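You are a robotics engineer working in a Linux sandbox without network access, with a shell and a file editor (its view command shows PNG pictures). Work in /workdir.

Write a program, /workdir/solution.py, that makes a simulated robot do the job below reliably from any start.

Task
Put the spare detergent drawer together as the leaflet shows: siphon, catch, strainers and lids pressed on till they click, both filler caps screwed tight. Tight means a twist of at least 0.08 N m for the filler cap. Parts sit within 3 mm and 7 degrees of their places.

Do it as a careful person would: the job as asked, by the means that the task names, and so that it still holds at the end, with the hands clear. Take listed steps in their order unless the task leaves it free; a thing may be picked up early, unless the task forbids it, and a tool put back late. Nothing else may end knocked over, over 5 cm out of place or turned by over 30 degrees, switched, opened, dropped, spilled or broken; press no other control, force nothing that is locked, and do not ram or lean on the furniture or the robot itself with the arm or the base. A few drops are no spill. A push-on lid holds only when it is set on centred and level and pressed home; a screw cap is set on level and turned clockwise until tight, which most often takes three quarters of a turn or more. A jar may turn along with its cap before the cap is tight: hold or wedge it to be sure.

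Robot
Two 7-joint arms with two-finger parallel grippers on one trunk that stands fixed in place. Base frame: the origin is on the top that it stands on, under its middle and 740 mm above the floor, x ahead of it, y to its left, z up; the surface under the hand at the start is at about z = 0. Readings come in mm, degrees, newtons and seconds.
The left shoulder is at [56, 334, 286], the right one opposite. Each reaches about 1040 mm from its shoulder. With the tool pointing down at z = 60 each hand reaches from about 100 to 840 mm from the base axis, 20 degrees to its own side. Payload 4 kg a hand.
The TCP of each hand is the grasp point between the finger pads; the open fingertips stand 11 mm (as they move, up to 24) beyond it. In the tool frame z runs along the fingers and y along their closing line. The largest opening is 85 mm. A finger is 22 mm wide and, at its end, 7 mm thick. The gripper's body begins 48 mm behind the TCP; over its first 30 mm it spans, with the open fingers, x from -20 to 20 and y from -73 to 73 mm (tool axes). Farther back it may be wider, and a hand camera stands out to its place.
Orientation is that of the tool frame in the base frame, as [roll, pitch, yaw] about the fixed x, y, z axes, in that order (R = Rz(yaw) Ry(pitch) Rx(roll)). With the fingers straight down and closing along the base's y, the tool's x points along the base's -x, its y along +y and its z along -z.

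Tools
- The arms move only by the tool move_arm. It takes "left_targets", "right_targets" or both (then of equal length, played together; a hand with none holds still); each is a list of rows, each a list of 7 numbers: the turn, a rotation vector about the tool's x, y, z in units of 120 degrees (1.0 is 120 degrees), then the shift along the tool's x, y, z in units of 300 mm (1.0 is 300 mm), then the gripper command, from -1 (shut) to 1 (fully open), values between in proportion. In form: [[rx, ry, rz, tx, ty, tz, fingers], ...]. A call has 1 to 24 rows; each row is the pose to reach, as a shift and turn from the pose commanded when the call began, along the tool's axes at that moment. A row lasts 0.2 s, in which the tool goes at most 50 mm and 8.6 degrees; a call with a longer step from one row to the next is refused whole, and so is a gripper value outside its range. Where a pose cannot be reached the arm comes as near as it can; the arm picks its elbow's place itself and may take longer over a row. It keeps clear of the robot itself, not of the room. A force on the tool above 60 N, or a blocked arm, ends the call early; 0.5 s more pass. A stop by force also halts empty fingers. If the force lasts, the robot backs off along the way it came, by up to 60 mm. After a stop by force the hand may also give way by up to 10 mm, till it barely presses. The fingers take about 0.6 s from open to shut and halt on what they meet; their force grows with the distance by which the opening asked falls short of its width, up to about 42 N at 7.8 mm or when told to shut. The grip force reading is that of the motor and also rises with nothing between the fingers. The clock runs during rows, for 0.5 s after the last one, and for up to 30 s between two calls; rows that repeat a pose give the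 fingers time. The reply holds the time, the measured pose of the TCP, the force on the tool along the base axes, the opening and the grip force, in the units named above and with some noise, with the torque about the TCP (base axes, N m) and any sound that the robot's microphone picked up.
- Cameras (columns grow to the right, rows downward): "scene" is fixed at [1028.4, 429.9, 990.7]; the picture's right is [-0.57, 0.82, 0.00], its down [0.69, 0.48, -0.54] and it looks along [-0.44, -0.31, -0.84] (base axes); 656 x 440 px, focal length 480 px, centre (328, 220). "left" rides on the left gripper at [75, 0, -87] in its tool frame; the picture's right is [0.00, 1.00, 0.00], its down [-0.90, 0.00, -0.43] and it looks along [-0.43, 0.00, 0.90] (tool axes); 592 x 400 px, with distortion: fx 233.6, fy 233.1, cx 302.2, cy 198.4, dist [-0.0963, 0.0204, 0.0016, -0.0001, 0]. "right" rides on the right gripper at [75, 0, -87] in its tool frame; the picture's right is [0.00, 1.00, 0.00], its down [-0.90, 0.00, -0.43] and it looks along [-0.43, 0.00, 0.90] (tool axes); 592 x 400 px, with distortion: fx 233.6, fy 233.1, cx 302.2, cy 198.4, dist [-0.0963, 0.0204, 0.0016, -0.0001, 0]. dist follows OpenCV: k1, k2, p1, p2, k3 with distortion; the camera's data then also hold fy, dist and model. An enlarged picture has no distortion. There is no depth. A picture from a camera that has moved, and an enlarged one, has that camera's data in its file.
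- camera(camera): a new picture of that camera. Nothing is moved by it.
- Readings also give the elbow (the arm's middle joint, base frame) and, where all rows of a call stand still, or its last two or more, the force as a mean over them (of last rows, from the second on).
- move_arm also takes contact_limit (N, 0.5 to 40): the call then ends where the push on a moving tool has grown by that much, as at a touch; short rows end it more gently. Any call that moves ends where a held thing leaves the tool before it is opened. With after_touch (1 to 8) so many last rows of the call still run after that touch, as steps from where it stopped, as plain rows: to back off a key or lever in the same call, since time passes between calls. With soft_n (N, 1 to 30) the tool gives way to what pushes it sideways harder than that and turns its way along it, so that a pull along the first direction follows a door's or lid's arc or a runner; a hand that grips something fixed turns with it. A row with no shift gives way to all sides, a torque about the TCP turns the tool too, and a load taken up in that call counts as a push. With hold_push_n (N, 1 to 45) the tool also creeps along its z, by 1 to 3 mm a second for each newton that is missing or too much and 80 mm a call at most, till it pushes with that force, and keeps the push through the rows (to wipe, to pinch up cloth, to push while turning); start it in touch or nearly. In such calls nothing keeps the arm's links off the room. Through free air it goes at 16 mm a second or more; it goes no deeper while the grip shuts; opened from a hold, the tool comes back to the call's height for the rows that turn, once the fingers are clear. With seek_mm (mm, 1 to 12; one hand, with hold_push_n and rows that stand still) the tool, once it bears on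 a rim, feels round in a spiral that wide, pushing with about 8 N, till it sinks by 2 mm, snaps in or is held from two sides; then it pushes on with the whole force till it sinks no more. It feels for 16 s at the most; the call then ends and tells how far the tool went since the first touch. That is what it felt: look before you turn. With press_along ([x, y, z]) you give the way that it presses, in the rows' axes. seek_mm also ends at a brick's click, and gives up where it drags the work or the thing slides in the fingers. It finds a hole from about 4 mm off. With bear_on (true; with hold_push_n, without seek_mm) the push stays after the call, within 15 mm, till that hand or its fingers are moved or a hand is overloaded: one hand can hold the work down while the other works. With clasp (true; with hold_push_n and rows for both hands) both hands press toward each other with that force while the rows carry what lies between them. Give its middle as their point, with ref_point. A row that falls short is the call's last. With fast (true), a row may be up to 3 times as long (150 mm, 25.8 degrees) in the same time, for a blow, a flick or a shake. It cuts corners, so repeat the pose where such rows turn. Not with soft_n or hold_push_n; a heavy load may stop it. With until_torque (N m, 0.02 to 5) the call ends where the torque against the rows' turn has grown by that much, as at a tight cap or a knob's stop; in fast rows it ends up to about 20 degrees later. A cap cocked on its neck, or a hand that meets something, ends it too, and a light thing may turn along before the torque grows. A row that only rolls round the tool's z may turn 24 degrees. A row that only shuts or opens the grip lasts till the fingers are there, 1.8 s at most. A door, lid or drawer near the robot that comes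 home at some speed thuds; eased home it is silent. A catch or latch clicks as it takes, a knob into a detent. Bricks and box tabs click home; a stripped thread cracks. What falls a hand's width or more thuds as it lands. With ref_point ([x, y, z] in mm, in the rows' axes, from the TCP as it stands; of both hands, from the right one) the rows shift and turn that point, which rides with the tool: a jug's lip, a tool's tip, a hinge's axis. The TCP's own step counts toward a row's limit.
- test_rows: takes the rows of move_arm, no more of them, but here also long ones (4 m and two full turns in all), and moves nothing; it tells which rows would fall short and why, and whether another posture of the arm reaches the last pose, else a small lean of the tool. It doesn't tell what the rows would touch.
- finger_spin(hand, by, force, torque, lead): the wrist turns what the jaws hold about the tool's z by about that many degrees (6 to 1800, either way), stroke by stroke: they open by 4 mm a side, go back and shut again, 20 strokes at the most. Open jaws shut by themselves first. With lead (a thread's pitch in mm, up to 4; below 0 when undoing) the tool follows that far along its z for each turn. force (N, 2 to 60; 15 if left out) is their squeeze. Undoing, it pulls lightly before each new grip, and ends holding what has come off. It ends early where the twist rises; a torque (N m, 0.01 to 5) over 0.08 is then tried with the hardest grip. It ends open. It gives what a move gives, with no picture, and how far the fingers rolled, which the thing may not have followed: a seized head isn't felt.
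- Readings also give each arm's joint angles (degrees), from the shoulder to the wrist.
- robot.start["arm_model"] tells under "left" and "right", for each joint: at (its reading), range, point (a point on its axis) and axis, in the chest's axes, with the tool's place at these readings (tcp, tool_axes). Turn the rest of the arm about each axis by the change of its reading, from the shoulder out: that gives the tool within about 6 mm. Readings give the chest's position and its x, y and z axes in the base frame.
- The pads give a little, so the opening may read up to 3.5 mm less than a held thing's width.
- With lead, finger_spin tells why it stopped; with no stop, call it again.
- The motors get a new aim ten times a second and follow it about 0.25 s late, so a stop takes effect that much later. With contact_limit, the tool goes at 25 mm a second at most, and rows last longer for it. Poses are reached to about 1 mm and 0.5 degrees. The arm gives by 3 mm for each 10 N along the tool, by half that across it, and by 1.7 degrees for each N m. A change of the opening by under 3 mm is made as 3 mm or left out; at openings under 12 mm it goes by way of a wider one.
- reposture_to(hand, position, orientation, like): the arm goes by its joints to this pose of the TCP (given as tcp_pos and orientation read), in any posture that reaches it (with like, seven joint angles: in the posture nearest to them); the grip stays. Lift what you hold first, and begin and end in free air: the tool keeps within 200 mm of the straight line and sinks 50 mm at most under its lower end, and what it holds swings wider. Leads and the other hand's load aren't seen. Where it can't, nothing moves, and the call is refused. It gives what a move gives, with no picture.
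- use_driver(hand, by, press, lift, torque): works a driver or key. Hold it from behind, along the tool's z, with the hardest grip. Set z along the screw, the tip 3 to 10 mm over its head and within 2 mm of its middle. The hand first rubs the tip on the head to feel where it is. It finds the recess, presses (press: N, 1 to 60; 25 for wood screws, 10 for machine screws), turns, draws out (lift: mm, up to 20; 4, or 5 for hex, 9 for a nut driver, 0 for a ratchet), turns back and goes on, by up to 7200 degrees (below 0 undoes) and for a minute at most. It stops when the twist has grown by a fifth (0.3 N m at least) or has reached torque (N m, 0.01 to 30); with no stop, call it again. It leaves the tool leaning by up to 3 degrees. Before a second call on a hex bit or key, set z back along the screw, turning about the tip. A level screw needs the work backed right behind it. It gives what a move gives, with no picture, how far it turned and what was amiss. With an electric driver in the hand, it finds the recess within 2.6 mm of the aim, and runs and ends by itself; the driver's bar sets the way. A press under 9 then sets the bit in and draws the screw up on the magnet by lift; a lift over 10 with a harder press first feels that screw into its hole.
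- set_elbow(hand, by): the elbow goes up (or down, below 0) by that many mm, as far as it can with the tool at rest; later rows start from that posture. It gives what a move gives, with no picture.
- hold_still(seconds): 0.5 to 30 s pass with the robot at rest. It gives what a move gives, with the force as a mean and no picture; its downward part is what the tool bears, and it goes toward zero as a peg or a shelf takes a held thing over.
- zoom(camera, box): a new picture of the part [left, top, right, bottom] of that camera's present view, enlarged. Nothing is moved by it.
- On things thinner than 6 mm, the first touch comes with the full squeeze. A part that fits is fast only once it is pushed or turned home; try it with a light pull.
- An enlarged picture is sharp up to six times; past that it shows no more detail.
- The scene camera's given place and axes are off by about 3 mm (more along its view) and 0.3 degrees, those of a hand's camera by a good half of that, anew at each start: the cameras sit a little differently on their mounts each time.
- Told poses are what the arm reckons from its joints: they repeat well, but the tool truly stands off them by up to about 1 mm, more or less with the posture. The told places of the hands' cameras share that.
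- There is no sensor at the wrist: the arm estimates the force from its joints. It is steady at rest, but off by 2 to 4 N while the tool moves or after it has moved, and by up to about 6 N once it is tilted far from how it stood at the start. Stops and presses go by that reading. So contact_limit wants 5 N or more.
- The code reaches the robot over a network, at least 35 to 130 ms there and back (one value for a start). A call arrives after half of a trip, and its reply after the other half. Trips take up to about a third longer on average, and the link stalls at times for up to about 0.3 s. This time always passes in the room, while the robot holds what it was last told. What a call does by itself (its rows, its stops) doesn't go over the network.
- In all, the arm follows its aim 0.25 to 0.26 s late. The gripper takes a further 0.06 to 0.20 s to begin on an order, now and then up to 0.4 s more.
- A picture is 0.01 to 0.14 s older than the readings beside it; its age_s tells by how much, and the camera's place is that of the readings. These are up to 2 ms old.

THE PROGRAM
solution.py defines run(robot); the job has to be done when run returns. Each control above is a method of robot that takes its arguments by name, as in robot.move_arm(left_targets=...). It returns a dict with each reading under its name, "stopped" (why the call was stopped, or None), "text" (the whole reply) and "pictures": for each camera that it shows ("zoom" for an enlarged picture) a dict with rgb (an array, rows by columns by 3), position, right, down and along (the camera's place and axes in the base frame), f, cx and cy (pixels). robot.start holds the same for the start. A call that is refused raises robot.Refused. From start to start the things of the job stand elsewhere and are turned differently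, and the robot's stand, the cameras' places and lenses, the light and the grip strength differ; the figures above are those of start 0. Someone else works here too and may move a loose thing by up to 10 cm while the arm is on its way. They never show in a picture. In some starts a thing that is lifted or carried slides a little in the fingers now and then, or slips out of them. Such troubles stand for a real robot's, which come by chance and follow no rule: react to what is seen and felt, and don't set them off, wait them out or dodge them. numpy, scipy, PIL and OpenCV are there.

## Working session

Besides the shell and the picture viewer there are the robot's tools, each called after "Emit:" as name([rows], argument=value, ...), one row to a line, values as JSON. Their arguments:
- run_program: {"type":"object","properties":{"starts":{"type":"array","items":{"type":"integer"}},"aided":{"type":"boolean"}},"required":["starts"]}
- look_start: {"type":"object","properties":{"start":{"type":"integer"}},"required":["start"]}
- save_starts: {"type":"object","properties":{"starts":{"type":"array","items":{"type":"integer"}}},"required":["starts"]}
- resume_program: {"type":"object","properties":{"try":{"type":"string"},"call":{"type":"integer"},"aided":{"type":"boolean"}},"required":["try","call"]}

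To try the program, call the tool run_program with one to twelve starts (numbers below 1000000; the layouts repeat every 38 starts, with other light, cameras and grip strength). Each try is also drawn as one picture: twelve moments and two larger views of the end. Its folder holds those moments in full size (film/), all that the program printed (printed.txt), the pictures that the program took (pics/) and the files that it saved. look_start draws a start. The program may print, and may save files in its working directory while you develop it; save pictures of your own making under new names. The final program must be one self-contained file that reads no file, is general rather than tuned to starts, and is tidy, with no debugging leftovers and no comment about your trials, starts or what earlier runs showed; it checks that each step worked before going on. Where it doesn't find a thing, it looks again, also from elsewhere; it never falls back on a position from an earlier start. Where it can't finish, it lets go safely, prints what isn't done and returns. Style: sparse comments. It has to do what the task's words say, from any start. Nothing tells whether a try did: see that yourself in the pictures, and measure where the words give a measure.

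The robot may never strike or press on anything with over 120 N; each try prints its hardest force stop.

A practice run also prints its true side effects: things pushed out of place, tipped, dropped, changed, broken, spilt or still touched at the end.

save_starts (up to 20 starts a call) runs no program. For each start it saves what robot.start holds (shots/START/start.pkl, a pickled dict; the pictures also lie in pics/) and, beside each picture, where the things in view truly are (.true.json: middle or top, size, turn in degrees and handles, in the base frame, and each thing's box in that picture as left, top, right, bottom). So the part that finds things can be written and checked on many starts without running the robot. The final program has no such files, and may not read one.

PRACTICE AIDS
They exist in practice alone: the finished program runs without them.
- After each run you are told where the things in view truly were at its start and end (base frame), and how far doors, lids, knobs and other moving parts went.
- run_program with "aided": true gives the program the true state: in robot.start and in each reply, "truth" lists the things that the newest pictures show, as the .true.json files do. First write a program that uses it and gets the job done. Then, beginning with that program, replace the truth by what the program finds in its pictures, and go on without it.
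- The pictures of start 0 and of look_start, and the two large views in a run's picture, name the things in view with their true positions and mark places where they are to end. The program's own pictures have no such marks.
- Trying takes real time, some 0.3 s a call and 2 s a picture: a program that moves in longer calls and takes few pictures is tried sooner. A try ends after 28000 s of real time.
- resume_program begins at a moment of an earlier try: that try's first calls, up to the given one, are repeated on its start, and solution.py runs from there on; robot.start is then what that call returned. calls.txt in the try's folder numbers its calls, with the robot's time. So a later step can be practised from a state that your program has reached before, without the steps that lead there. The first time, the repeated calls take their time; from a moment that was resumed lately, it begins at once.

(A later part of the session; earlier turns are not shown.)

```bash
cd /workdir && cat src/h_sight.py
```

```text
# ---------------------------------------------------------------- getting about

class Motion:
    def __init__(self, robot):
        self.robot = robot
        self.hands = left, right = Hand(robot, 'left'), Hand(robot, 'right')
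        left.other, right.other = right, left
        self.leaflet, self.tray, self.block, self.parts = the_things()
        self.things = [self.tray, self.block] + self.parts
        self.room = Room(self.hands, self.leaflet, self.tray, self.things)

    def rise(self, hand, height=TRAVEL):
        lift = height - lowest(hand.boxes().at(hand.T))[0]
        goal = shifted(hand.aim, lift * Z)
        if lift > 2 and (reply := hand.feel(goal))['stopped']:
            hand.expect(reply, goal)

    def travel(self, hand, T, q, then=None, meeting=False):
        """Go through free air to a tool pose; the other arm makes way for it and for the pose that follows."""
        room, q = self.room, hand.arm.follow(q, T, 6)[0]
        if np.abs(q - hand.q).max() < 6 and hand.is_at(T, 25):
            return hand.move(T)
        ends = q if then is None else np.r_[q, hand.arm.follow(q, then, 6)[0]]
        free = meeting or hand.body(ends).gap(room.other_arm(hand, 25)).min() > 15
        way = room.route(hand, q[0]) if free else None
        for entangled in (False, True):
            if way is None and entangled:
                self.make_way(hand, room.other_arm(hand, 0))
            if way is None and not meeting:
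                self.make_way(hand.other, hand.body(np.r_[np.linspace(hand.q, q[0], 4)[1:3], ends]).flat())
            if way is None and (entangled or not meeting):
                way = room.route(hand, q[0])
        if way is None:
            hand.missed.append(T)
            raise Trouble(f'the {hand.name} hand has no free way')
        try:
            for posture in way:
                hand.swing(posture)
        except Trouble:
            hand.missed.append(T)
            raise

    def make_way(self, hand, avoid):
        for refuge in self.room.refuges(hand, avoid)[:5]:
            way = self.room.route(hand, refuge)
            if way is not None:
                for posture in way:
                    hand.swing(posture)
                return


# ---------------------------------------------------------------- finding and measuring

def levelled(T):
    return pose(turn(Z, np.degrees(np.arctan2(T[1, 0], T[0, 0]))), np.r_[T[:2, 3], 0])


def around(shape, T, margin):
    return apply(T, shape.middle + CORNERS * ((shape.high - shape.low) / 2 + margin))


class Sight(Motion):
    SHARP = 0.48  # the score of edges that show a known thing even in a shadow

    def measure(self, thing, views, prior, start=None, **options):
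        """Fit a thing's shape to some views, the other known things being in the way."""
        start = thing.T if start is None else start
        found = fit(thing.shape, start, views, prior, thing.kind.tint, self.room.screens([thing]), **options)
        if thing.kind.turns > 4:
            middle = apply(found.T, thing.shape.middle)
            R = aligned(start[:3, 2], found.T[:3, 2]) @ start[:3, :3]
            found.T = pose(R, middle - R @ thing.shape.middle)
        return found

    def is_reversed(self, thing, found, views):
        """Whether a thing's mouth is not at the end where a fit has it."""
        if thing.kind.mouth is None or found.score < 0.3:
            return False
        own, other = (hollowness(thing.kind, T, views[0], self.room.screens([thing]), facing)
                      for T, facing in ((found.T, 0.45), (found.T @ thing.kind.flip, 0.3)))
        return own < 0.1 or other > (0.25 if thing.tumbled else 0.35)

    def settled(self, thing, T, eye):
        """The nearest way to lie on the table, or on what is underneath, in the same line of sight."""
        middle, turns = apply(T, thing.shape.middle), (T @ thing.kind.symmetries)[:, :3, :3]
        rest, R = max(itertools.product(thing.kind.rests, turns), key=lambda pair: pair[0][2, :3] @ pair[1][2])
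        R = aligned(R @ rest[2, :3], Z) @ R
        levels = np.arange(0, max(lowest(thing.shape.boxes.at(T))[0], 0) + 6, 0.25)
        column = balls(middle * (1, 1, 0) + levels[:, None, None] * Z, 0)
        inside = column.gap(self.room.obstacles(thing, clutter=False)) < 0
        height = levels[inside].max(initial=0) + apply(rest, thing.shape.middle)[2]
        return pose(R, middle + (height - middle[2]) * (eye - middle) / (eye - middle)[2] - R @ thing.shape.middle)

    def locate(self, thing, views, start, doubt, **options):
        """Fit a thing that lies near a pose; one that has tumbled may also lean on other things."""
        shift, measure = doubt * probe_depth(thing.kind), functools.partial(self.measure, thing, views, **options)
        flat = spread((shift, shift, 0.2), (0.2, 0.2, 50 * shift / thing.shape.reach))
        fits = [measure(flat, start)]
        if not thing.tumbled:
            return fits[0]
        fits += [measure(spread((shift, shift, lean), 1.5 * lean), start) for lean in (2, 9)]
        fits.sort(key=lambda found: -found.score)
        lying = measure(flat, self.settled(thing, fits[0].T, views[0].eye))
        for found in fits:
            boxes = thing.shape.boxes.at(found.T)
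            leans = -8 < boxes.gap(self.room.obstacles(thing))[0] < 3
            alike = (np.abs(found.T - lying.T)[2] < (0.15, 0.15, 0.15, 5)).all()
            if lowest(boxes)[0] > -5 and found.score > lying.score + 0.08 + 0.1 * alike + 0.15 * (not leans):
                return found
        return lying

    def identify(self, thing, views, start, doubt=1.3, **options):
        """Measure a thing that lies near a pose, and rate the result by edges and colour."""
        found = self.locate(thing, views, start, doubt, **options)
        if self.is_reversed(thing, found, views):
            if thing.tumbled or found.T[2, 2] < 0.7:
                found = self.locate(thing, views, found.T @ thing.kind.flip, 0.6, **options)
            found.score *= 0.5 if self.is_reversed(thing, found, views) else 1
        return self.rated(thing, found, views)

    def vessels(self):
        return [t for t in self.things[::-1] if t.kind.is_vessel and t.known]

    def vessel_round(self, thing, T):
        """The tank or the tray in which a small thing at a pose lies, if any."""
        middle = apply(T, thing.shape.middle)
        return next((t for t in self.vessels() if thing.kind.is_small and t.encloses(middle)), None)

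    def rated(self, thing, found, views):
        vessel = self.vessel_round(thing, found.T) if thing.tumbled else None
        found.worth = found.score * stands_out(thing.kind, found.T, views, self.room.screens([thing]), vessel)
        return found

    def reconsider(self, thing, found, view):
        """Try a tumbled thing rolled about its long axis, in all the views that have shown it there."""
        middle, axis = apply(found.T, thing.shape.middle), (thing.shape.high - thing.shape.low).argmax()
        earlier = [(seen, T) for seen, T in thing.glimpses
                   if np.linalg.norm(apply(T, thing.shape.middle) - middle) < thing.shape.reach][-2:]
        views, options = [view] + [seen for seen, _ in earlier], {'wobble': 0.7 * bool(earlier)}
        rolls = range(0, 360, 360 if axis == 2 and thing.kind.turns > 4 else 30)
        starts = [twisted(found.T, np.r_[0, 0, 0, np.radians(roll) * found.T[:3, axis]], middle) for roll in rolls]
        shift = probe_depth(thing.kind)
        fits = [self.rated(thing, self.measure(thing, views, spread((shift, shift, 9), 10), T, **options), views)
                for T in starts + [T for _, T in earlier]]
        fits.sort(key=lambda other: -other.worth)
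        best = max((self.identify(thing, views, T, 0.6, **options) for T in (found.T, fits[0].T, fits[:2][-1].T)),
                   key=lambda other: other.worth)
        return best if best.worth > 0.6 * found.worth else found

    def remeasure(self, thing, view):
        """Measure the things next to a tumbled one, which it may have knocked aside."""
        for other in self.things:
            if other.known and other.base is None and not other.tumbled:
                group, shape = self.built() if other is self.tray else ([other], other.shape)
                if thing.shape.boxes.at(thing.T).gap(shape.boxes.at(other.T), 30.0)[0] < 30:
                    stayed, *moved = (fit(shape, other.T, [view], spread((by, by, 0), (0, 0, 40 * by / shape.reach)),
                                          None, self.room.screens(group)) for by in (0.7, 4, 12))
                    best = max(moved, key=lambda found: found.score)
                    if best.seen > 0.3 and best.score > max(stayed.score + 0.12, 0.45):
                        other.put(best.T)

    def calibrate(self, hand):
        """Find how the camera sits on its mount from where it sees the open finger pads."""
        pads = pad_shape(85)
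        views = [hand.look(apply(hand.T, solid.points * (1.3, 1, 1) + 3 * s * Y))
                 for solid, s in zip(pads.solids, (1, -1))]
        links = Shape([block(30, (44 * s, 63 * s), (-50, -28)) for s in (1, -1)], step=20)
        for view in views:
            view.blockers = [(links, hand.T)]
        found = max((fit(pads, hand.T @ pose(p=(x, 0, z)), views, spread(1.5, 0.1))
                     for x in (-2, 2) for z in (-5, -2.5, 0, 2.5, 5)), key=lambda found: found.score)
        hand.calibrated = found.score > 0.7
        if hand.calibrated:
            hand.mount = inverse(views[0].told) @ hand.T @ inverse(found.T) @ views[0].T

    def overview(self):
        """Whole pictures from all three cameras."""
        height, width = self.robot.start['pictures']['scene']['rgb'].shape[:2]
        picture = self.robot.zoom(camera='scene', box=[0, 0, width, height])['pictures']['zoom']
        arms = [piece for hand in self.hands for piece in hand.blockers()]
        scene = View(picture, blockers=arms, balance=table_balance(View(picture, blockers=arms)))
        return [hand.look() for hand in self.hands] + [scene]

    def find_large(self):
        views = self.overview()
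        for thing in (self.leaflet, self.tray):
            if not thing.known:
                masks = [uncovered(view, self.room.screens()) for view in views]
                guesses = sightings(thing.kind, views, masks, most=12)
                fits = [self.identify(thing, views, T, wobble=3.0) for T in guesses]
                best = max((found for found in fits if found.score > 0.43), key=lambda found: found.worth, default=None)
                if best is None or best.worth < LIKELY:
                    return
                thing.put(best.T)
                thing.trust = 1.0
                self.room.take_in(thing)

    def check_ends(self, views):
        """Settle which way round the tray stands by its fittings alone."""
        tray, prior = self.tray, spread((3, 3, 0), (0, 0, 1.5))
        ways = [self.measure(tray, views, prior, tray.T @ pose(turn(Z, angle)), wobble=1.0).T for angle in (0, 180)]
        screens = self.room.screens([tray])
        fits = [fit(tray_fittings(), T, views, spread(0.3), None, screens + [(tray.shape, T)], 1.0) for T in ways]
        tray.put(ways[np.argmax([found.score for found in fits])])

    def guesses(self, thing, whole, mask):
        """Poses at which a view may show a thing; one that has tumbled may lie in any way, and on other things."""
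        if not thing.tumbled:
            return sightings(thing.kind, [whole], [mask])
        unlike = [t for t in self.things if t.kind.tint is not thing.kind.tint and t is not self.block]
        wider, others = uncovered(whole, self.room.screens(unlike)), self.room.obstacles(clutter=False)
        spot = functools.partial(sightings, thing.kind, [whole], ways=len(thing.kind.ways))
        raised = [T for level in (25, 45, 66) for T in spot([wider], most=4, level=level)]
        raised = [T for T in raised if thing.shape.boxes.at(T).gap(others)[0] < 12]
        return spot([mask], most=4, shaded=True) + spot([wider], most=8) + raised

    def scan(self, hand, whole, things):
        """Find things in a hand's view, the large ones first; those that were known are found anew or lost."""
        close_up = functools.cache(lambda x, y, z, size: hand.look(np.array([x, y, z]) + CORNERS * (size, size, 20)))
        for group in ([t for t in things if t.kind.is_small == small] for small in (False, True)):
            former = [(thing, thing.T, thing.trust) for thing in group if thing.known]
            guesses = [(thing, twisted(T, np.r_[0, 0, 0, 0, 0, angle], thing.middle))
                       for thing, T, _ in former for angle in (0, np.pi)]
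            for thing in group:
                thing.forget()
                thing.looks += 1
            mask = uncovered(whole, self.room.screens()) if group else None
            for thing in {thing.kind: thing for thing in group}.values():
                guesses += [(thing, T) for T in self.guesses(thing, whole, mask)]
            fits = []
            for thing, T in guesses:
                centre = np.round(apply(T, thing.shape.middle) / 20) * 20
                view = close_up(*centre, 50 if thing.kind.is_small else 110)
                fits.append((self.identify(thing, [view], T), thing.kind, view))
            for found, kind, view in sorted(fits, key=lambda entry: -entry[0].worth * entry[0].seen ** 0.5):
                thing = next((t for t in group if t.kind is kind and not t.known), None)
                if thing and thing.tumbled and found.worth > LIKELY:
                    found = self.reconsider(thing, found, view)
                knocked = thing and thing.tumbled and found.worth > SURE
                shoved = [t for t in self.things if knocked and t.kind.tint is not kind.tint]
                overlap = -kind.shape.boxes.at(found.T).gap(self.room.obstacles(*shoved, clutter=False))[0]
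                before = sum(trust for old, T, trust in former if old.kind is kind
                             and np.linalg.norm(apply(T, kind.shape.middle) - apply(found.T, kind.shape.middle)) < 8)
                if thing and overlap < 8 and (found.worth > LIKELY or before > SURE and found.score > self.SHARP):
                    thing.put(found.T)
                    thing.worth, thing.trust = found.worth, before + found.worth
                    self.room.take_in(thing)
                    if thing.tumbled:
                        thing.glimpses.append((view, found.T))
                        self.remeasure(thing, whole)

    def lookout(self, spots, weights, heights):
        """The free hand, tool pose and posture that bring most of some weighted spots into view."""
        room, random, choices = self.room, np.random.default_rng(int(weights.sum() * 1e3)), []
        for hand in (hand for hand in self.hands if hand.load is None):
            count = 400
            tools = np.tile(np.eye(4), (count, 1, 1))
            tools[:, :3, :3] = Rotation.from_euler('xyz', random.uniform((160, -20, 0), (200, 20, 360), (count, 3)),
                                                   degrees=True).as_matrix()
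            tools[:, :2, 3] = spots[random.choice(len(spots), count, p=weights / weights.sum()), :2]
            tools[:, :3, 3] += np.c_[random.normal(0, 150, (count, 2)), random.uniform(*heights, count)]
            gripper = hand.boxes().at(tools)
            cost, q = room.postures(hand, tools)
            cost[np.minimum(gripper.gap(room.tall()), room.wall_gap(gripper, False)) < 18] = np.inf
            if hand.other.load:
                cost[hand.body(q).gap(room.other_arm(hand, 25)) < 15] = np.inf
            view, screens = View(hand.lens), room.screens()
            for k in np.flatnonzero(cost < 4)[:25]:
                view.T, view.blockers = tools[k] @ CAMERA, hand.blockers(q[k]) + hand.other.blockers()
                gain = weights @ self.in_sight(view, spots, screens)
                choices.append((gain / (8 + cost[k] + np.abs(q[k] - hand.q).max() / 25), hand, tools[k], q[k]))
        if not choices:
            raise Trouble('there is no place to look from')
        return max(choices, key=lambda choice: choice[0])[1:]

    def in_sight(self, view, spots, screens):
        """How well a view shows each spot, from 0 to 1."""
        seen = view.sees(spots, screens) & view.inside(view.project(spots), 25)
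        return seen * np.clip((SIGHT - np.linalg.norm(spots - view.eye, axis=1)) / 250, 0, 1)

    def search(self, wanted, centre, radius, heights, views):
        """Look from one new place after another, adding to the views so far, until the wanted things are found."""
        spots = table_grid(40) + 10 * Z
        weights = 1 / (1 + (np.linalg.norm(spots - centre, axis=1) / radius) ** 4)
        weights *= np.min([np.linalg.norm(spots - hand.arm.shoulder, axis=1) for hand in self.hands], 0) < 1050
        for attempt in range(16):
            if all(thing.trust > SURE for thing in wanted):
                break
            screens = self.room.screens()
            unseen = weights * np.prod([1 - 0.8 * self.in_sight(view, spots, screens) for view in views], 0)
            unseen *= 1 if any(not thing.known for thing in wanted) else 0.01
            for thing in (t for t in wanted if t.known and t.trust <= SURE):
                unseen += 2 * (np.linalg.norm((spots - thing.middle)[:, :2], axis=1) < thing.shape.reach + 40)
            hand, T, q = self.lookout(spots, unseen * (1 + 1e-3 * attempt), heights)
            try:
                self.travel(hand, T, q)
            except Trouble:
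                continue
            views.append(self.look_round(hand))
            for thing in wanted:
                if thing.tumbled and thing.trust < SURE - 0.025 * attempt:
                    thing.forget()
                thing.tumbled |= attempt > 6 and not thing.known
        if not all(thing.known for thing in wanted):
            raise Trouble('not found: ' + ', '.join(thing.name for thing in wanted if not thing.known))

    def look_round(self, hand):
        if not hand.calibrated and hand.opening > 84:
            self.calibrate(hand)
        view = hand.look()
        if not self.tray.known:
            self.find_large()
        else:
            doubtful = [t for t in self.things if t.known and t.trust <= SURE and t.base is None
                        and self.in_sight(view, around(t.shape, t.T, 0), self.room.screens([t])).mean() > 0.3]
            self.scan(hand, view, [t for t in self.things if t.local is None] + doubtful)
        return view

    def survey(self):
        """Find everything on the table."""
        for hand in self.hands:
            hand.set_fingers(85)
            hand.feel(shifted(hand.T, max(420 - hand.T[2, 3], 0) * Z))
            hand.balance = table_balance(hand.look())
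            self.calibrate(hand)
        self.find_large()
        self.search([self.tray], np.mean([hand.T[:3, 3] for hand in self.hands], 0) * (1, 1, 0), 450, (330, 440), [])
        views = [self.look_round(hand) for hand in self.hands]
        with contextlib.suppress(Trouble):  # what is missing is looked for again when it is needed
            self.search(self.parts, self.tray.middle, 450, (330, 440), views)
        self.tray.tumbled = False
        self.check_ends(views)
        for view in views:
            self.note_clutter(view)
        for a, b in itertools.combinations(self.parts, 2):
            if a.kind is b.kind and a.known and b.known and (a.middle - b.middle) @ (a.home - b.home)[:3, 3] < 0:
                a.local, b.local = b.local, a.local

    def note_clutter(self, view):
        """Keep clear of whatever else is brightly coloured; wood and floor tiles are not."""
        spots = table_grid(25) + 20 * Z
        pixels = view.project(spots)
        mask = cv2.erode(uncovered(view, self.room.screens()).astype(np.float32), np.ones((13, 13)))
        gaudy = (chroma(view.colours(pixels, 2.5))[1] > 0.25) & (sample(mask, pixels) > 0.5)
        gaudy &= (self.in_sight(view, spots, ()) > 0) & (balls(spots[:, None], 0).gap(self.room.obstacles(), 40.0) > 25)
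        if gaudy.any():
            self.room.clutter.append(balls(spots[gaudy], 24))

    def check_load(self, hand):
        """See how the held part sits in the fingers: as it was taken, unless it has clearly slid."""
        part, axes = hand.load, hand.T[:3, :3]
        views, start = [hand.look(around(part.shape, part.T, 10))], hand.T @ part.gripped
        firm = spread((1.2, 0.3, 0.15), (0.5, 1.2, 0.5), axes @ np.c_[np.cross(Y, part.sure), Y, part.sure])
        found = self.measure(part, views, firm, start)
        fall = unit(-Z + axes[:, 1] * axes[2, 1])
        for doubt, good in ((1, 0.85), (3, 0.5)):
            if found.score < good:
                prior = np.c_[spread((doubt, 0.3, doubt), (1, 8 * doubt, 1), axes), np.r_[4 * fall, 0, 0, 0]]
                slid = self.measure(part, views, prior, start)
                if slid.score > found.score + (0.03 if part.mishaps else 0.12):
                    found, part.gripped = slid, inverse(hand.T) @ slid.T
        if found.score < 0.3:
            raise Trouble(f'the {part.name} does not sit in the fingers as it should')
        self.note_hold(part, found, views)

    def has_stayed(self, thing, hand):
        found = self.measure(thing, [hand.look()], spread((7, 7, 1), (0.3, 0.3, 4)))
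        return found.score > 0.35 or found.seen < 0.3

    def note_hold(self, part, found, views):
        part.put(found.T, part.base)
        if self.is_reversed(part, found, views):
            part.put(self.measure(part, views, spread(0.5, 0.3), found.T @ part.kind.flip).T, part.base)
            part.gripped = part.local
            raise Trouble(f'the {part.name} is the other way round')

    def built(self):
        """The things that make up the drawer so far, and their shape in the tray's frame."""
        built = [t for t in self.things if t is self.tray or t.fast and (t.parent.fast or t.parent is self.tray)]
        return built, Shape.joined([(t.shape, (inverse(self.tray.T) @ t.T)[:3, 3]) for t in built])

    def check_drawer(self, hand, part):
        """Measure the drawer as far as it is built, and then what the part goes on."""
        tray, parent, mouth = self.tray, part.parent, part.home[:3, 3] + part.entry * Z
        views = [hand.look(mouth + CORNERS * (size, size, 10)) for size in (110, 45)]
        built, drawer = self.built()
        screens, best = self.room.screens(built), Fit(tray.T)
        for shift, swing in ((1.5, 0.7), (8, 5)):
            prior = spread((shift, shift, 0.5), (0.15, 0.15, swing))
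            found = fit(drawer, levelled(tray.T), views, prior, white if len(built) < 4 else None, screens)
            best = found if found.score > best.score + 0.05 else best
            if best.score > 0.55:
                break
        if best.score < 0.35:
            views, prior = self.overview(), spread((12, 12, 0), (0, 0, 8))
            starts = [shifted(tray.T, step) for step in table_grid(35, (-105, 106), (-105, 106))]
            fits = [fit(drawer, levelled(T), views, prior, None, screens, wobble=3.0) for T in starts]
            best = max(fits, key=lambda found: found.score)
            if best.score > 0.43 or len(built) > 4:
                tray.put(best.T)
            else:
                tray.forget()
            raise Trouble('the drawer is not where it was')
        tray.put(best.T)
        if parent is not tray:
            found = self.measure(parent, views, spread((0.5, 0.5, 0.1), (0, 0, 0.2)))
            if found.score > 0.5:
                tray.put(found.T @ inverse(parent.T) @ tray.T)
```

```bash
cd /workdir && cp -r src /tmp/src_073 && cat dev/sub.py && cat dev/e27.py && cat dev/e28.py && ./st 073_start34 560 700 | cut -c1-200 | tail -50
```

```text
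def sub(p,*pairs):
    s=open(p).read()
    for a,b in zip(pairs[::2],pairs[1::2]):
        assert a in s,(p,a); s=s.replace(a,b)
    open(p,'w').write(s)
def between(p,a,b,new):
    s=open(p).read(); i=s.index(a); j=s.index(b,i) if b else len(s); open(p,'w').write(s[:i]+new+s[j:])
# stress: the flap is let fall into a side compartment again and again
_rng=np.random.default_rng()
def _tray_true():
    for n in sorted(_ALL)[::-1][:1]:
        for t in _ALL[n]:
            if t['name'].endswith('tray'): return t['centre'],t['tilt']
_hs=Job.has_stayed
def has_stayed(self,t,h):
    r=_hs(self,t,h); log('  STAYED',r,'TRUE',_tray_true()); return r
Job.has_stayed=has_stayed
_ins=Job.insert; _LEFT=[5]
def insert(self,p,give):
    hand=p.base
    if _LEFT[0]>0:
        pl=Planner(self.room,p); legs=[]
        for k in range(400):
            if len(legs)>3: break
            R=turn(Z,_rng.choice([0,180])+_rng.normal(0,4))@turn(Y,_rng.choice([-1,1])*_rng.uniform(25,60))@turn(X,_rng.uniform(65-k/8,90))
            T=self.tray.T@pose(R,np.array([_rng.choice([-56,-56,0]),_rng.uniform(35,55)*_rng.choice([-1.3,1]),85])-R@p.shape.middle)
            leg=pl.carry(T,70)
            if leg: legs.append(leg)
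        leg=best_leg(legs); g=leg.give; tool=lambda h=0:raised(leg.target@g.turn[0]@inverse(p.local),h)
        self.travel(hand,tool(g.rise[0]),g.q[0],tool()); hand.approach(tool())
        _LEFT[0]-=1; log('DROP',p.name,'from',p.middle)
        rows=hand.rows(hand.aim,25,3)
        for r in rows: r[6]=min((hand.opening+12)/42.5-1,1)
        hand.call('move_arm',**{hand.name+'_targets':rows}); hand.feel(hand.T)
        raise Trouble('still held')
    return _ins(self,p,give)
Job.insert=insert
_MAXT=1100
def run(robot):
    job=Job(robot)
    try:
        job.survey(); p=job.parts[0]
        while not p.fast:
            n=_LEFT[0]; job.persist(p,job.toward_seat,lambda:p.fast or _LEFT[0]!=n)
        print('OK')
    except Exception: log(traceback.format_exc()[-900:]); print('FAIL',_LEFT)
    pickle.dump(_ALL,open('truth.pkl','wb'))
# stress (after e27): the tray is displaced unnoticed, later it slips while it is poured
_LEFT[0]=0; _MAXT=1000; _SLIP=[1]
def _open(hand):
    rows=hand.rows(hand.aim,25,3)
    for r in rows: r[6]=min((hand.opening+25)/42.5-1,1)
    hand.call('move_arm',**{hand.name+'_targets':rows}); hand.feel(hand.T)
_ct=Planner.can_take
def can_take(self,T=None):
    if self.part.tumbled and not self.part.base and self.part.name=='powder flap' and T is None and not self.part.carried and self.room.tray.encloses(self.part.middle): return False
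    return _ct(self,T)
Planner.can_take=can_take
_sd=Job.set_down
def set_down(self,p,leg):
    if p is self.tray and _SLIP[0] and _LEFT[0]==1:
        _SLIP[0]=0; hand=p.base; g=leg.give; tool=lambda h=0:raised(leg.target@g.turn[0]@inverse(p.local),h)
        self.travel(hand,tool(g.rise[0]),g.q[0],tool()); hand.feel(shifted(hand.aim@pose(turn(Z,_rng.normal(0,20))),np.r_[_rng.normal(0,30,2),0])); log('DROP tray'); _open(hand)
    return _sd(self,p,leg)
Job.set_down=set_down
def run(robot):
    job=Job(robot); res=''
    try:
        job.survey(); p=job.parts[0]; t=job.tray; T0=t.T
        pl=Planner(job.room,t); legs=[]
        for k in range(200):
            T=pose(turn(Z,_rng.uniform(0,360)),(_rng.uniform(180,420),_rng.uniform(-300,300),0))
            b=t.shape.boxes.at(shifted(T,16*Z))
            if np.linalg.norm((T-T0)[:3,3])+angle_between(T,T0)>110 and b.gap(job.room.obstacles(t))[0]>0 and (l:=pl.carry(shifted(T,30*Z))): legs.append((-np.linalg.norm((T-T0)[:3,3]),k,l))
        if legs:
            T=min(legs)[2].target
            job.persist(t,lambda _,pl:job.follow(t,pl.carry(T) or pl.carry_near(T0@pose(turn(Z,180)))),lambda:t.gripped is not None and not t.carried); log('DROP tray at',T[:3,3]); t.put(T0)
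        job.persist(p,job.toward_seat,lambda:p.fast); res+='a' if legs else '-'
        p.fast=False; p.put(p.T); _LEFT[0]=2
        while not p.fast:
            n=_LEFT[0]; job.persist(p,job.toward_seat,lambda:p.fast or _LEFT[0]!=n)
        print('OK',res)
    except Exception: log(traceback.format_exc()[-900:]); print('FAIL',res,_LEFT)
    pickle.dump(_ALL,open('truth.pkl','wb'))
; 623 put_aside tray; 669 !re is no way to bring the flap to its place
```

```bash
cd /workdir && cat st ex; ./ex 073_start34 600 700 | cut -c1-220 | tail -70
```

```text
#!/bin/bash
# st RUN_startN t0 t1 : story
grep -h "DROP\|STAYED F\|TROUBLE\|get_out\|drag\|pour\|put_aside\|Error\|[0-9] insert [a-z ]*$\|slide_d" runs/$1/log.txt | awk -v a=${2:-0} -v b=${3:-9999} '$1+0>=a && $1+0<=b' | sed 's/  */ /g; s/powder //g; s/#[0-9]* //; s/ cost.*//; s/TROUBLE the/!/; s/stopped in row . (.* hand): the//' | cut -c1-75 | awk '{k=$0; sub(/^ *[0-9.]+ /,"",k); if(k!=p) printf "%s%d %s", (n>1?" x" n "; ":"; "), $1, k; n=(k==p)?n+1:1; p=k}'; echo
#!/bin/bash
./ep $1 $2 $3 ${5:-140} | sed 's/  */ /g; s/ of the [a-z]* [a-z]*//g' | grep -v "recover\| search$" | awk '/scan (left|right)$/{n++; next} {if(n) print "   (" n " empty scans)"; n=0; print}' | head -${4:-40}; echo
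 604.9 #422 set_down powder flap cost 19 left
 623.7 #429 put_aside tray
 623.7 #429 set_down tray cost 14 right
 643.6 LIES powder flap [380. -60. 8.6] tilt 95 TRUE ([242.0, 191.0, 109.0], 95, [95.0, 122.0])
 643.6 #435 take powder flap cost 25 left
 653.5 scan left powder flap:+0.67 d=[ 1.2 -0.8 -0. ] a=0
 664.4 fit167 low s=0.56 w=0.42 d=[-0.2 0.1 -0.1]
 669.0 TROUBLE there is no way to bring the powder flap to its place
 670.7 TROUBLE there is no way to bring the powder flap to its place
 672.3 TROUBLE there is no way to bring the powder flap to its place
 673.9 TROUBLE there is no way to bring the powder flap to its place
 675.5 TROUBLE there is no way to bring the powder flap to its place
 677.1 TROUBLE there is no way to bring the powder flap to its place
 678.7 TROUBLE there is no way to bring the powder flap to its place
 680.3 TROUBLE there is no way to bring the powder flap to its place
 681.9 TROUBLE there is no way to bring the powder flap to its place
 683.5 TROUBLE there is no way to bring the powder flap to its place
 685.0 TROUBLE there is no way to bring the powder flap to its place
 686.6 TROUBLE there is no way to bring the powder flap to its place
 688.2 TROUBLE there is no way to bring the powder flap to its place
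 688.2 Traceback (most recent call last):
```

```bash
cd /workdir && cat dev/replay.py | head -40; ls runs/073_start34 | tail -12; awk '$1+0>=540 && $1+0<=672' runs/073_start34/log.txt | cut -c1-200 | tail -60
```

```text
# offline scans on the pictures of a try
exec(open('/workdir/dev/off.py').read())
fit=_fit; Sight.scan=_scan; Sight.identify=_ident
def groups(R,a,b):
    L=[l.split() for l in open(R+'/calls.txt')]; G=[]
    for i,l in enumerate(L):
        if l[3]=='zoom' and a<=int(l[0])<=b:
            if L[i-1][3]!='zoom' or not G: G.append([])
            G[-1].append(int(l[0]))
    return G
def rig(job,R,zs,hand,op=58):
    views=[View(pic(R,n),hand.mount,balance=hand.balance) for n in zs]
    hand.T=views[0].told@inverse(CAMERA)
    for v in views: v.blockers=[(finger_shape(int(op)),hand.T)]
    def look(points=None):
        if points is None: return views[0]
        ok=[v for v in views if v.inside(v.project(points.mean(0)[None]),40).all()] or views[:1]
        return max(ok,key=lambda v:(v.inside(v.project(points),-15).sum(),-np.linalg.norm(v.project(points.mean(0))-v.size/2)/50+v.f/100))
    hand.look=look
    return views
def which(job,R,n):
    p=pic(R,n); f=p['f']
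    return min(job.hands,key=lambda h:abs(f/h.lens['f']-round(f/h.lens['f'],1))+abs(p['cx']-h.lens['cx'])/100)
def tilt_of(T): return np.degrees(np.arccos(np.clip(T[2,2],-1,1)))
def sheet(ims,cols=4,sc=.6):
    ims=[cv2.resize(i,None,fx=sc,fy=sc,interpolation=cv2.INTER_AREA) for i in ims]
    while len(ims)%cols: ims.append(np.zeros_like(ims[0]))
    cv2.imwrite('/tmp/m.png',np.vstack([np.hstack(ims[i:i+cols]) for i in range(0,len(ims),cols)]))
state0453.pkl
state0454.pkl
state0455.pkl
state0456.pkl
state0457.pkl
state0458.pkl
state0459.pkl
state0460.pkl
state0461.pkl
state0462.pkl
state0463.pkl
truth.pkl
 543.6   #380 cont=18 off [0. 0. 0.] F [ 1.3 -0.8 -2.5] M [0.31, -0.04, -0.18] o 2.8
 547.5   #381 cont=18 off [ 0. -0.  0.] F [ 0.9  0.2 -3.2] M [0.23, -0.32, 0.01] o 3.2
 555.3 #389 search
 559.8    scan left powder flap:0.62
 559.8 #404 put_aside powder flap
 559.8   LIES powder flap [241.6 190.3   8.5] tilt 95 TRUE ([240.0, 192.0, 9.0], 95, [-5.0, 22.0])
 559.8 #404 take powder flap cost 32 left
 559.8 #404 make_way right
 586.9    scan left powder flap:+0.61 d=[-0.1 -0.2  0. ] a=0
 599.9    fit163 low s=0.62 w=0.62 d=[ 0.2 -0.3  0.1]
 604.9   fit164 check_load powder flap s=0.48 n=0.76 d=[0.2 1.4 0. ] r=[-0.1 -0.4 -0.1]
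 604.9   fit165 check_load powder flap s=0.49 n=0.76 d=[0.1 0.9 0.3] r=[-0.4 -0.6 -0.5]
 604.9   fit166 check_load powder flap s=0.50 n=0.76 d=[0.2 1.3 0.2] r=[-0.3 -0.7 -0.6]
 604.9 #422 set_down powder flap cost 19 left
 604.9 #422 make_way right
 618.7   #426 cont=18 off [  20.   229.2 -311.5] F [-0.5 -0.1 -1.8] M [0.07, -0.14, 0.13] o 64.0
 621.5   #427 cont=6 off [  28.6  248.  -324.6] F [ 0.7  0.4 -2.4] M [-0.01, 0.12, 0.15] o 64.0
 623.7 #429 put_aside tray
 623.7 #429 set_down tray cost 14 right
 623.7 #429 make_way left
 638.2   #432 cont=18 off [-0.  0.  0.] F [-1.  -1.3 -2.4] M [-0.05, 0.27, 0.37] o 3.2
 641.1   #433 cont=6 off [0. 0. 0.] F [-1.6 -0.4 -1.8] M [-0.07, 0.08, 0.22] o 3.2
 643.6   LIES powder flap [380.  -60.    8.6] tilt 95 TRUE ([242.0, 191.0, 109.0], 95, [95.0, 122.0])
 643.6 #435 take powder flap cost 25 left
 653.5    scan left powder flap:+0.67 d=[ 1.2 -0.8 -0. ] a=0
 664.4    fit167 low s=0.56 w=0.42 d=[-0.2  0.1 -0.1]
 669.0   fit168 check_load powder flap s=0.47 n=0.18 d=[-1.3 0.6 0. ] r=[-0.2 -0.3 -0.1]
 669.0   fit169 check_load powder flap s=0.91 n=0.20 d=[1.3 0.1 4.8] r=[0.8 3.2 0.7]
 669.0   TROUBLE there is no way to bring the powder flap to its place
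 669.0 #452 recover powder flap
 670.7   TROUBLE there is no way to bring the powder flap to its place
 670.7 #453 recover powder flap
```

```bash
cd /workdir && cat dev/off.py | head -50; sed -n 1,400p src/b_parts.py | grep -n "flap" 
```

```text
# offline restore of a saved state: job=state('runs/013_start22/state0070.pkl')
exec(open('/workdir/dev/lib.py').read())
import base64
os.makedirs('/tmp/w',exist_ok=True); os.chdir('/tmp/w'); exec(open('/workdir/dev/spy.py').read()); os.chdir('/workdir')
def dump(job): pass
def log(*a): print(*a)
class FakeRobot:
    class Refused(Exception): pass
def state(path): return restore(FakeRobot(),base64.b64encode(open(path,'rb').read()))
import functools
@functools.cache
def picmap(r):
    calls=[int(l.split()[0]) for l in open(r+'/calls.txt') if 'zoom' in l]
    fs=sorted(glob.glob(r+'/pics/*_zoom.json'),key=lambda f:int(f.split('/')[-1].split('_')[0]))
    return dict(zip(calls[::-1],fs[::-1]))
def pic(r,n):
    f=picmap(r)[n]; d=json.load(open(f)); d['rgb']=cv2.imread(f[:-4]+'png')[:,:,::-1]; return d
162:def flap_kind():
328:        Thing('powder flap', flap_kind(), tray, (0, -10, 3.8), 41.2, (0.5, 0.6)),
```

```bash
cd /workdir && sed -n 160,185p src/b_parts.py; export OPENBLAS_NUM_THREADS=1; cat > /tmp/t.py <<'E'
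exec(open('/workdir/dev/replay.py').read())
job=state('runs/073_start34/state0453.pkl')
p=job.parts[0]; h=p.base
np.set_printoptions(precision=2,suppress=True)
print(h.name,h.T,p.T,p.local,h.opening,sep='\n')
pl=Planner(job.room,p)
for rest in p.kind.rests:
    tools=rest@p.kind.symmetries@inverse(p.local)
    print(rest[2],np.degrees(np.arccos(-tools[:,2,2])),lowest(gripper_boxes(int(round(h.opening))).at(tools)))
print(len(list(pl.relays(True))))
E
python3 /tmp/t.py
```

```text
def flap_kind():
    shape = Shape([block(38, 22, (0, 4), 1), block(54, 4, (0.5, 40), 0.5), block(24, 12, (40, 64), 1.5)], step=2)
    faces, sides = (22, 12, (41, 63)), (24, 10, (41, 63))
    return Kind(shape, blue, 2, (-Z, (0, -12, 1)), [
        (faces, Y, Z, (44,)), (sides, X, Z, (44,), (0,), 0.3), (sides, X, Y, (-4.5,), (0,), 0.5),
        ((20, 10, (0, 64)), Z, Y, (-1,), (0,), AWKWARD, 30), ((36, 22, (0, 4)), Y, -Z, (-12,), (0,), AWKWARD, 45),
        (faces, Y, X, (-2,), (0,), AWKWARD, 15)], propped=(-X, Z))


def catch_kind():
    shape = Shape([block(26, 18, (0, 16), 3), peg(12, 8, 1, -16)], step=1.5)
    long_way, short_way, stem = (26, 12, (3, 13)), (20, 18, (3, 13)), (12, 8, (-15, -3))
    return Kind(shape, orange, 2, (-Y, -X, Z, (0, -3, -1), (-2, 0, -1)), [
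        (long_way, X, Z, (1.8,)), (short_way, Y, Z, (1.8,), (0,), 0.3),
        (long_way, X, Y, (-7.5,)), ((8, 8, (-16, 16)), Z, Y, (-7.5,), (0,), 2),
        (short_way, Y, X, (-9,)), (long_way, X, -Z, (-14,)),
        (stem, X, Y, (-7.5,), (4.5,), 0.5, 30), (stem, Y, X, (-9,), (-4.5,), 1, 0), (stem, X, -Z, (3,), (0,), 0, 0),
        (long_way, X, Y, (0,), (0,), AWKWARD, 15), (short_way, Y, X, (2,), (0,), AWKWARD, 15),
        (stem, X, Y, (-1.5,), (4.5,), AWKWARD, 15)])


def tube_kind(diameter, length, tint, bands=()):
    profile = [(diameter, 0), (diameter, length - 2), (diameter - 4, length)]
    marks = [(circle(diameter, z), None) for z in bands] + [(circle(diameter / 2 - 0.7, 0), -Z)]
left
[[  0.86  -0.5   -0.07 400.1 ]
 [ -0.5   -0.87   0.04 -70.8 ]
 [ -0.08  -0.    -1.   126.7 ]
 [  0.     0.     0.     1.  ]]
[[  0.48   0.13   0.87 354.85]
 [  0.87  -0.05  -0.48 -44.81]
 [ -0.02   0.99  -0.14 118.48]
 [  0.     0.     0.     1.  ]]
[[ -0.02   0.06   1.   -51.33]
 [ -1.    -0.02  -0.01   0.04]
 [  0.02  -1.     0.06  12.47]
 [  0.     0.     0.     1.  ]]
23.9
[0. 0. 1. 0.] [93.21 93.21] [-17.27 -17.27]
[-0.    1.   -0.08 11.21] [  1.89 171.96] [  -3.39 -200.55]
0
```

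```bash
cd /workdir && cat > /tmp/p.py <<'E'
exec(open('dev/sub.py').read())
sub('src/f_plan.py',
"""        foot = lowest(thing.shape.boxes.at(turns)).max()
""","""        foot = lowest(thing.shape.boxes.at(turns)).max()
        jut = 2.5 * slack * thing.carried  # fingers may stand out below a part that has slid in them
""",
"""+ 8 * (gap < -slack)
                cost[live] += np.where(np.minimum(gap + squeeze, low - 0.2) < -slack, np.inf, narrow)""",
"""+ 8 * (np.minimum(gap, low) < -slack)
                cost[live] += np.where(np.minimum(gap + squeeze, low + jut - 0.2) < -slack, np.inf, narrow)""",
"""        places = (shifted(T, step) for step in sorted(table_grid(10, (-60, 61), (-60, 61)), key=np.linalg.norm))
        legs = (self.carry(place) for place in places if self.has_room(place, 2))
        return next(itertools.islice(filter(None, legs), 3 * self.failures, None), None)
""","""        steps = table_grid(10, (-60, 61), (-60, 61))
        whims = np.random.default_rng(self.failures).uniform(0, 20 * self.failures, len(steps))
        places = (shifted(T, step) for step in steps[np.argsort(np.linalg.norm(steps, axis=1) + whims)])
        return next(filter(None, (self.carry(at) for at in places if self.has_room(at, 2 - self.failures))), None)
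""")
sub('src/i_job.py',
"""        if not part.carried and self.tray.tumbled:
            self.put_aside(self.tray, self.tray.stood)
""","""        if not part.carried and self.tray.tumbled and Planner(self.room, self.tray).carry_near(self.tray.stood):
            self.put_aside(self.tray, self.tray.stood)
""",
"""        part.fast, part.tumbled = True, False
""","""        part.fast, part.tumbled, self.tray.tumbled = True, False, False
""")
E
python3 /tmp/p.py && grep -n "stood\|carried" src/b_parts.py src/h_sight.py && python3 dev/build.py && export OPENBLAS_NUM_THREADS=1 && python3 /tmp/t.py | tail -1; awk 'length>120' solution.py; sed -n '/^class Thing/,/^def the_things/p' src/b_parts.py
```

```text
src/b_parts.py:266:        self.base = self.local = self.gripped = self.sure = self.last_seen = self.stood = self.content = None
src/b_parts.py:281:    def carried(self):
src/b_parts.py:282:        return self.base.carried if isinstance(self.base, Thing) else self.base is not None
src/b_parts.py:310:            self.stood = T
12
class Thing:
    """A thing in the room. Its pose is kept relative to what bears it: a hand, another thing or the table.

    A part goes entry mm deep into its seat on its parent, and finds the way in from play mm aside.
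    One that hangs down outside the drawer is lowered berth mm away from it.
    """

    def __init__(self, name, kind, parent=None, seat=(0, 0, 0), entry=0.0, play=(0, 0), joint='loose', berth=0.0):
        self.name, self.kind, self.shape, self.berth = name, kind, kind.shape, berth
        self.parent, self.seat, self.entry, self.play, self.joint = parent, pose(p=seat), entry, play, joint
        self.is_pourable = kind.is_small and joint != 'screw'  # the tanks stay in once their lids are on
        self.base = self.local = self.gripped = self.sure = self.last_seen = self.stood = self.content = None
        self.fast, self.tumbled, self.mishaps = False, False, 0
        self.worth = self.trust = 0.0  # how well the last view showed it, and all views since it last moved
        self.glimpses = []  # views of it since it last moved, each with the place where it was seen
        self.looks, self.hideouts = 0, []  # since it fell: how often it was looked for, and what it may lie in

    @property
    def T(self):
        return self.local if self.base is None else self.base.T @ self.local

    @property
    def known(self):
        return self.local is not None and (not isinstance(self.base, Thing) or self.base.known)

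    @property
    def carried(self):
        return self.base.carried if isinstance(self.base, Thing) else self.base is not None

    @property
    def middle(self):
        return apply(self.T, self.shape.middle)

    @property
    def home(self):
        """Where the thing belongs in the finished drawer."""
        return self.T if self.parent is None else self.parent.home @ self.seat

    @property
    def offset(self):
        """Where the part's foot is, seen from its seat."""
        return (inverse(self.home) @ self.T)[:3, 3]

    def distance(self, point):
        """How far a point lies from the thing, seen from above."""
        local = apply(inverse(self.T), point)
        return np.linalg.norm((local - np.clip(local, self.shape.low, self.shape.high))[:2])

    def encloses(self, point):
        local = apply(inverse(self.T), point)
        return (self.shape.low < local).all() and (local < self.shape.high).all()

    def put(self, T, base=None):
        self.base, self.local = base, T if base is None else inverse(base.T) @ T
        if base is None and not self.tumbled:
            self.stood = T

    def forget(self):
        if self.known and (self.trust > SURE or self.last_seen is None):
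            self.last_seen = self.middle
        self.base = self.local = None
        self.fast, self.trust = False, 0.0


def the_things():
```

```bash
cd /workdir && python3 dev/build.py && python3 -m pyflakes solution.py 2>&1 | head; python3 -c "import ast;ast.parse(open('solution.py').read())"; grep -n "open(\|pickle\|print(" solution.py; wc solution.py; cp -r src /tmp/src_074; cp solution.py /tmp/solution_074.py
```

```text
python3.13: No module named pyflakes
2493:        print(f'Stopped: {trouble}.')
2496:    print('Not done: ' + ', '.join(undone) + '.' if undone else 'The drawer is put together.')
  2496  15501 129461 solution.py
```

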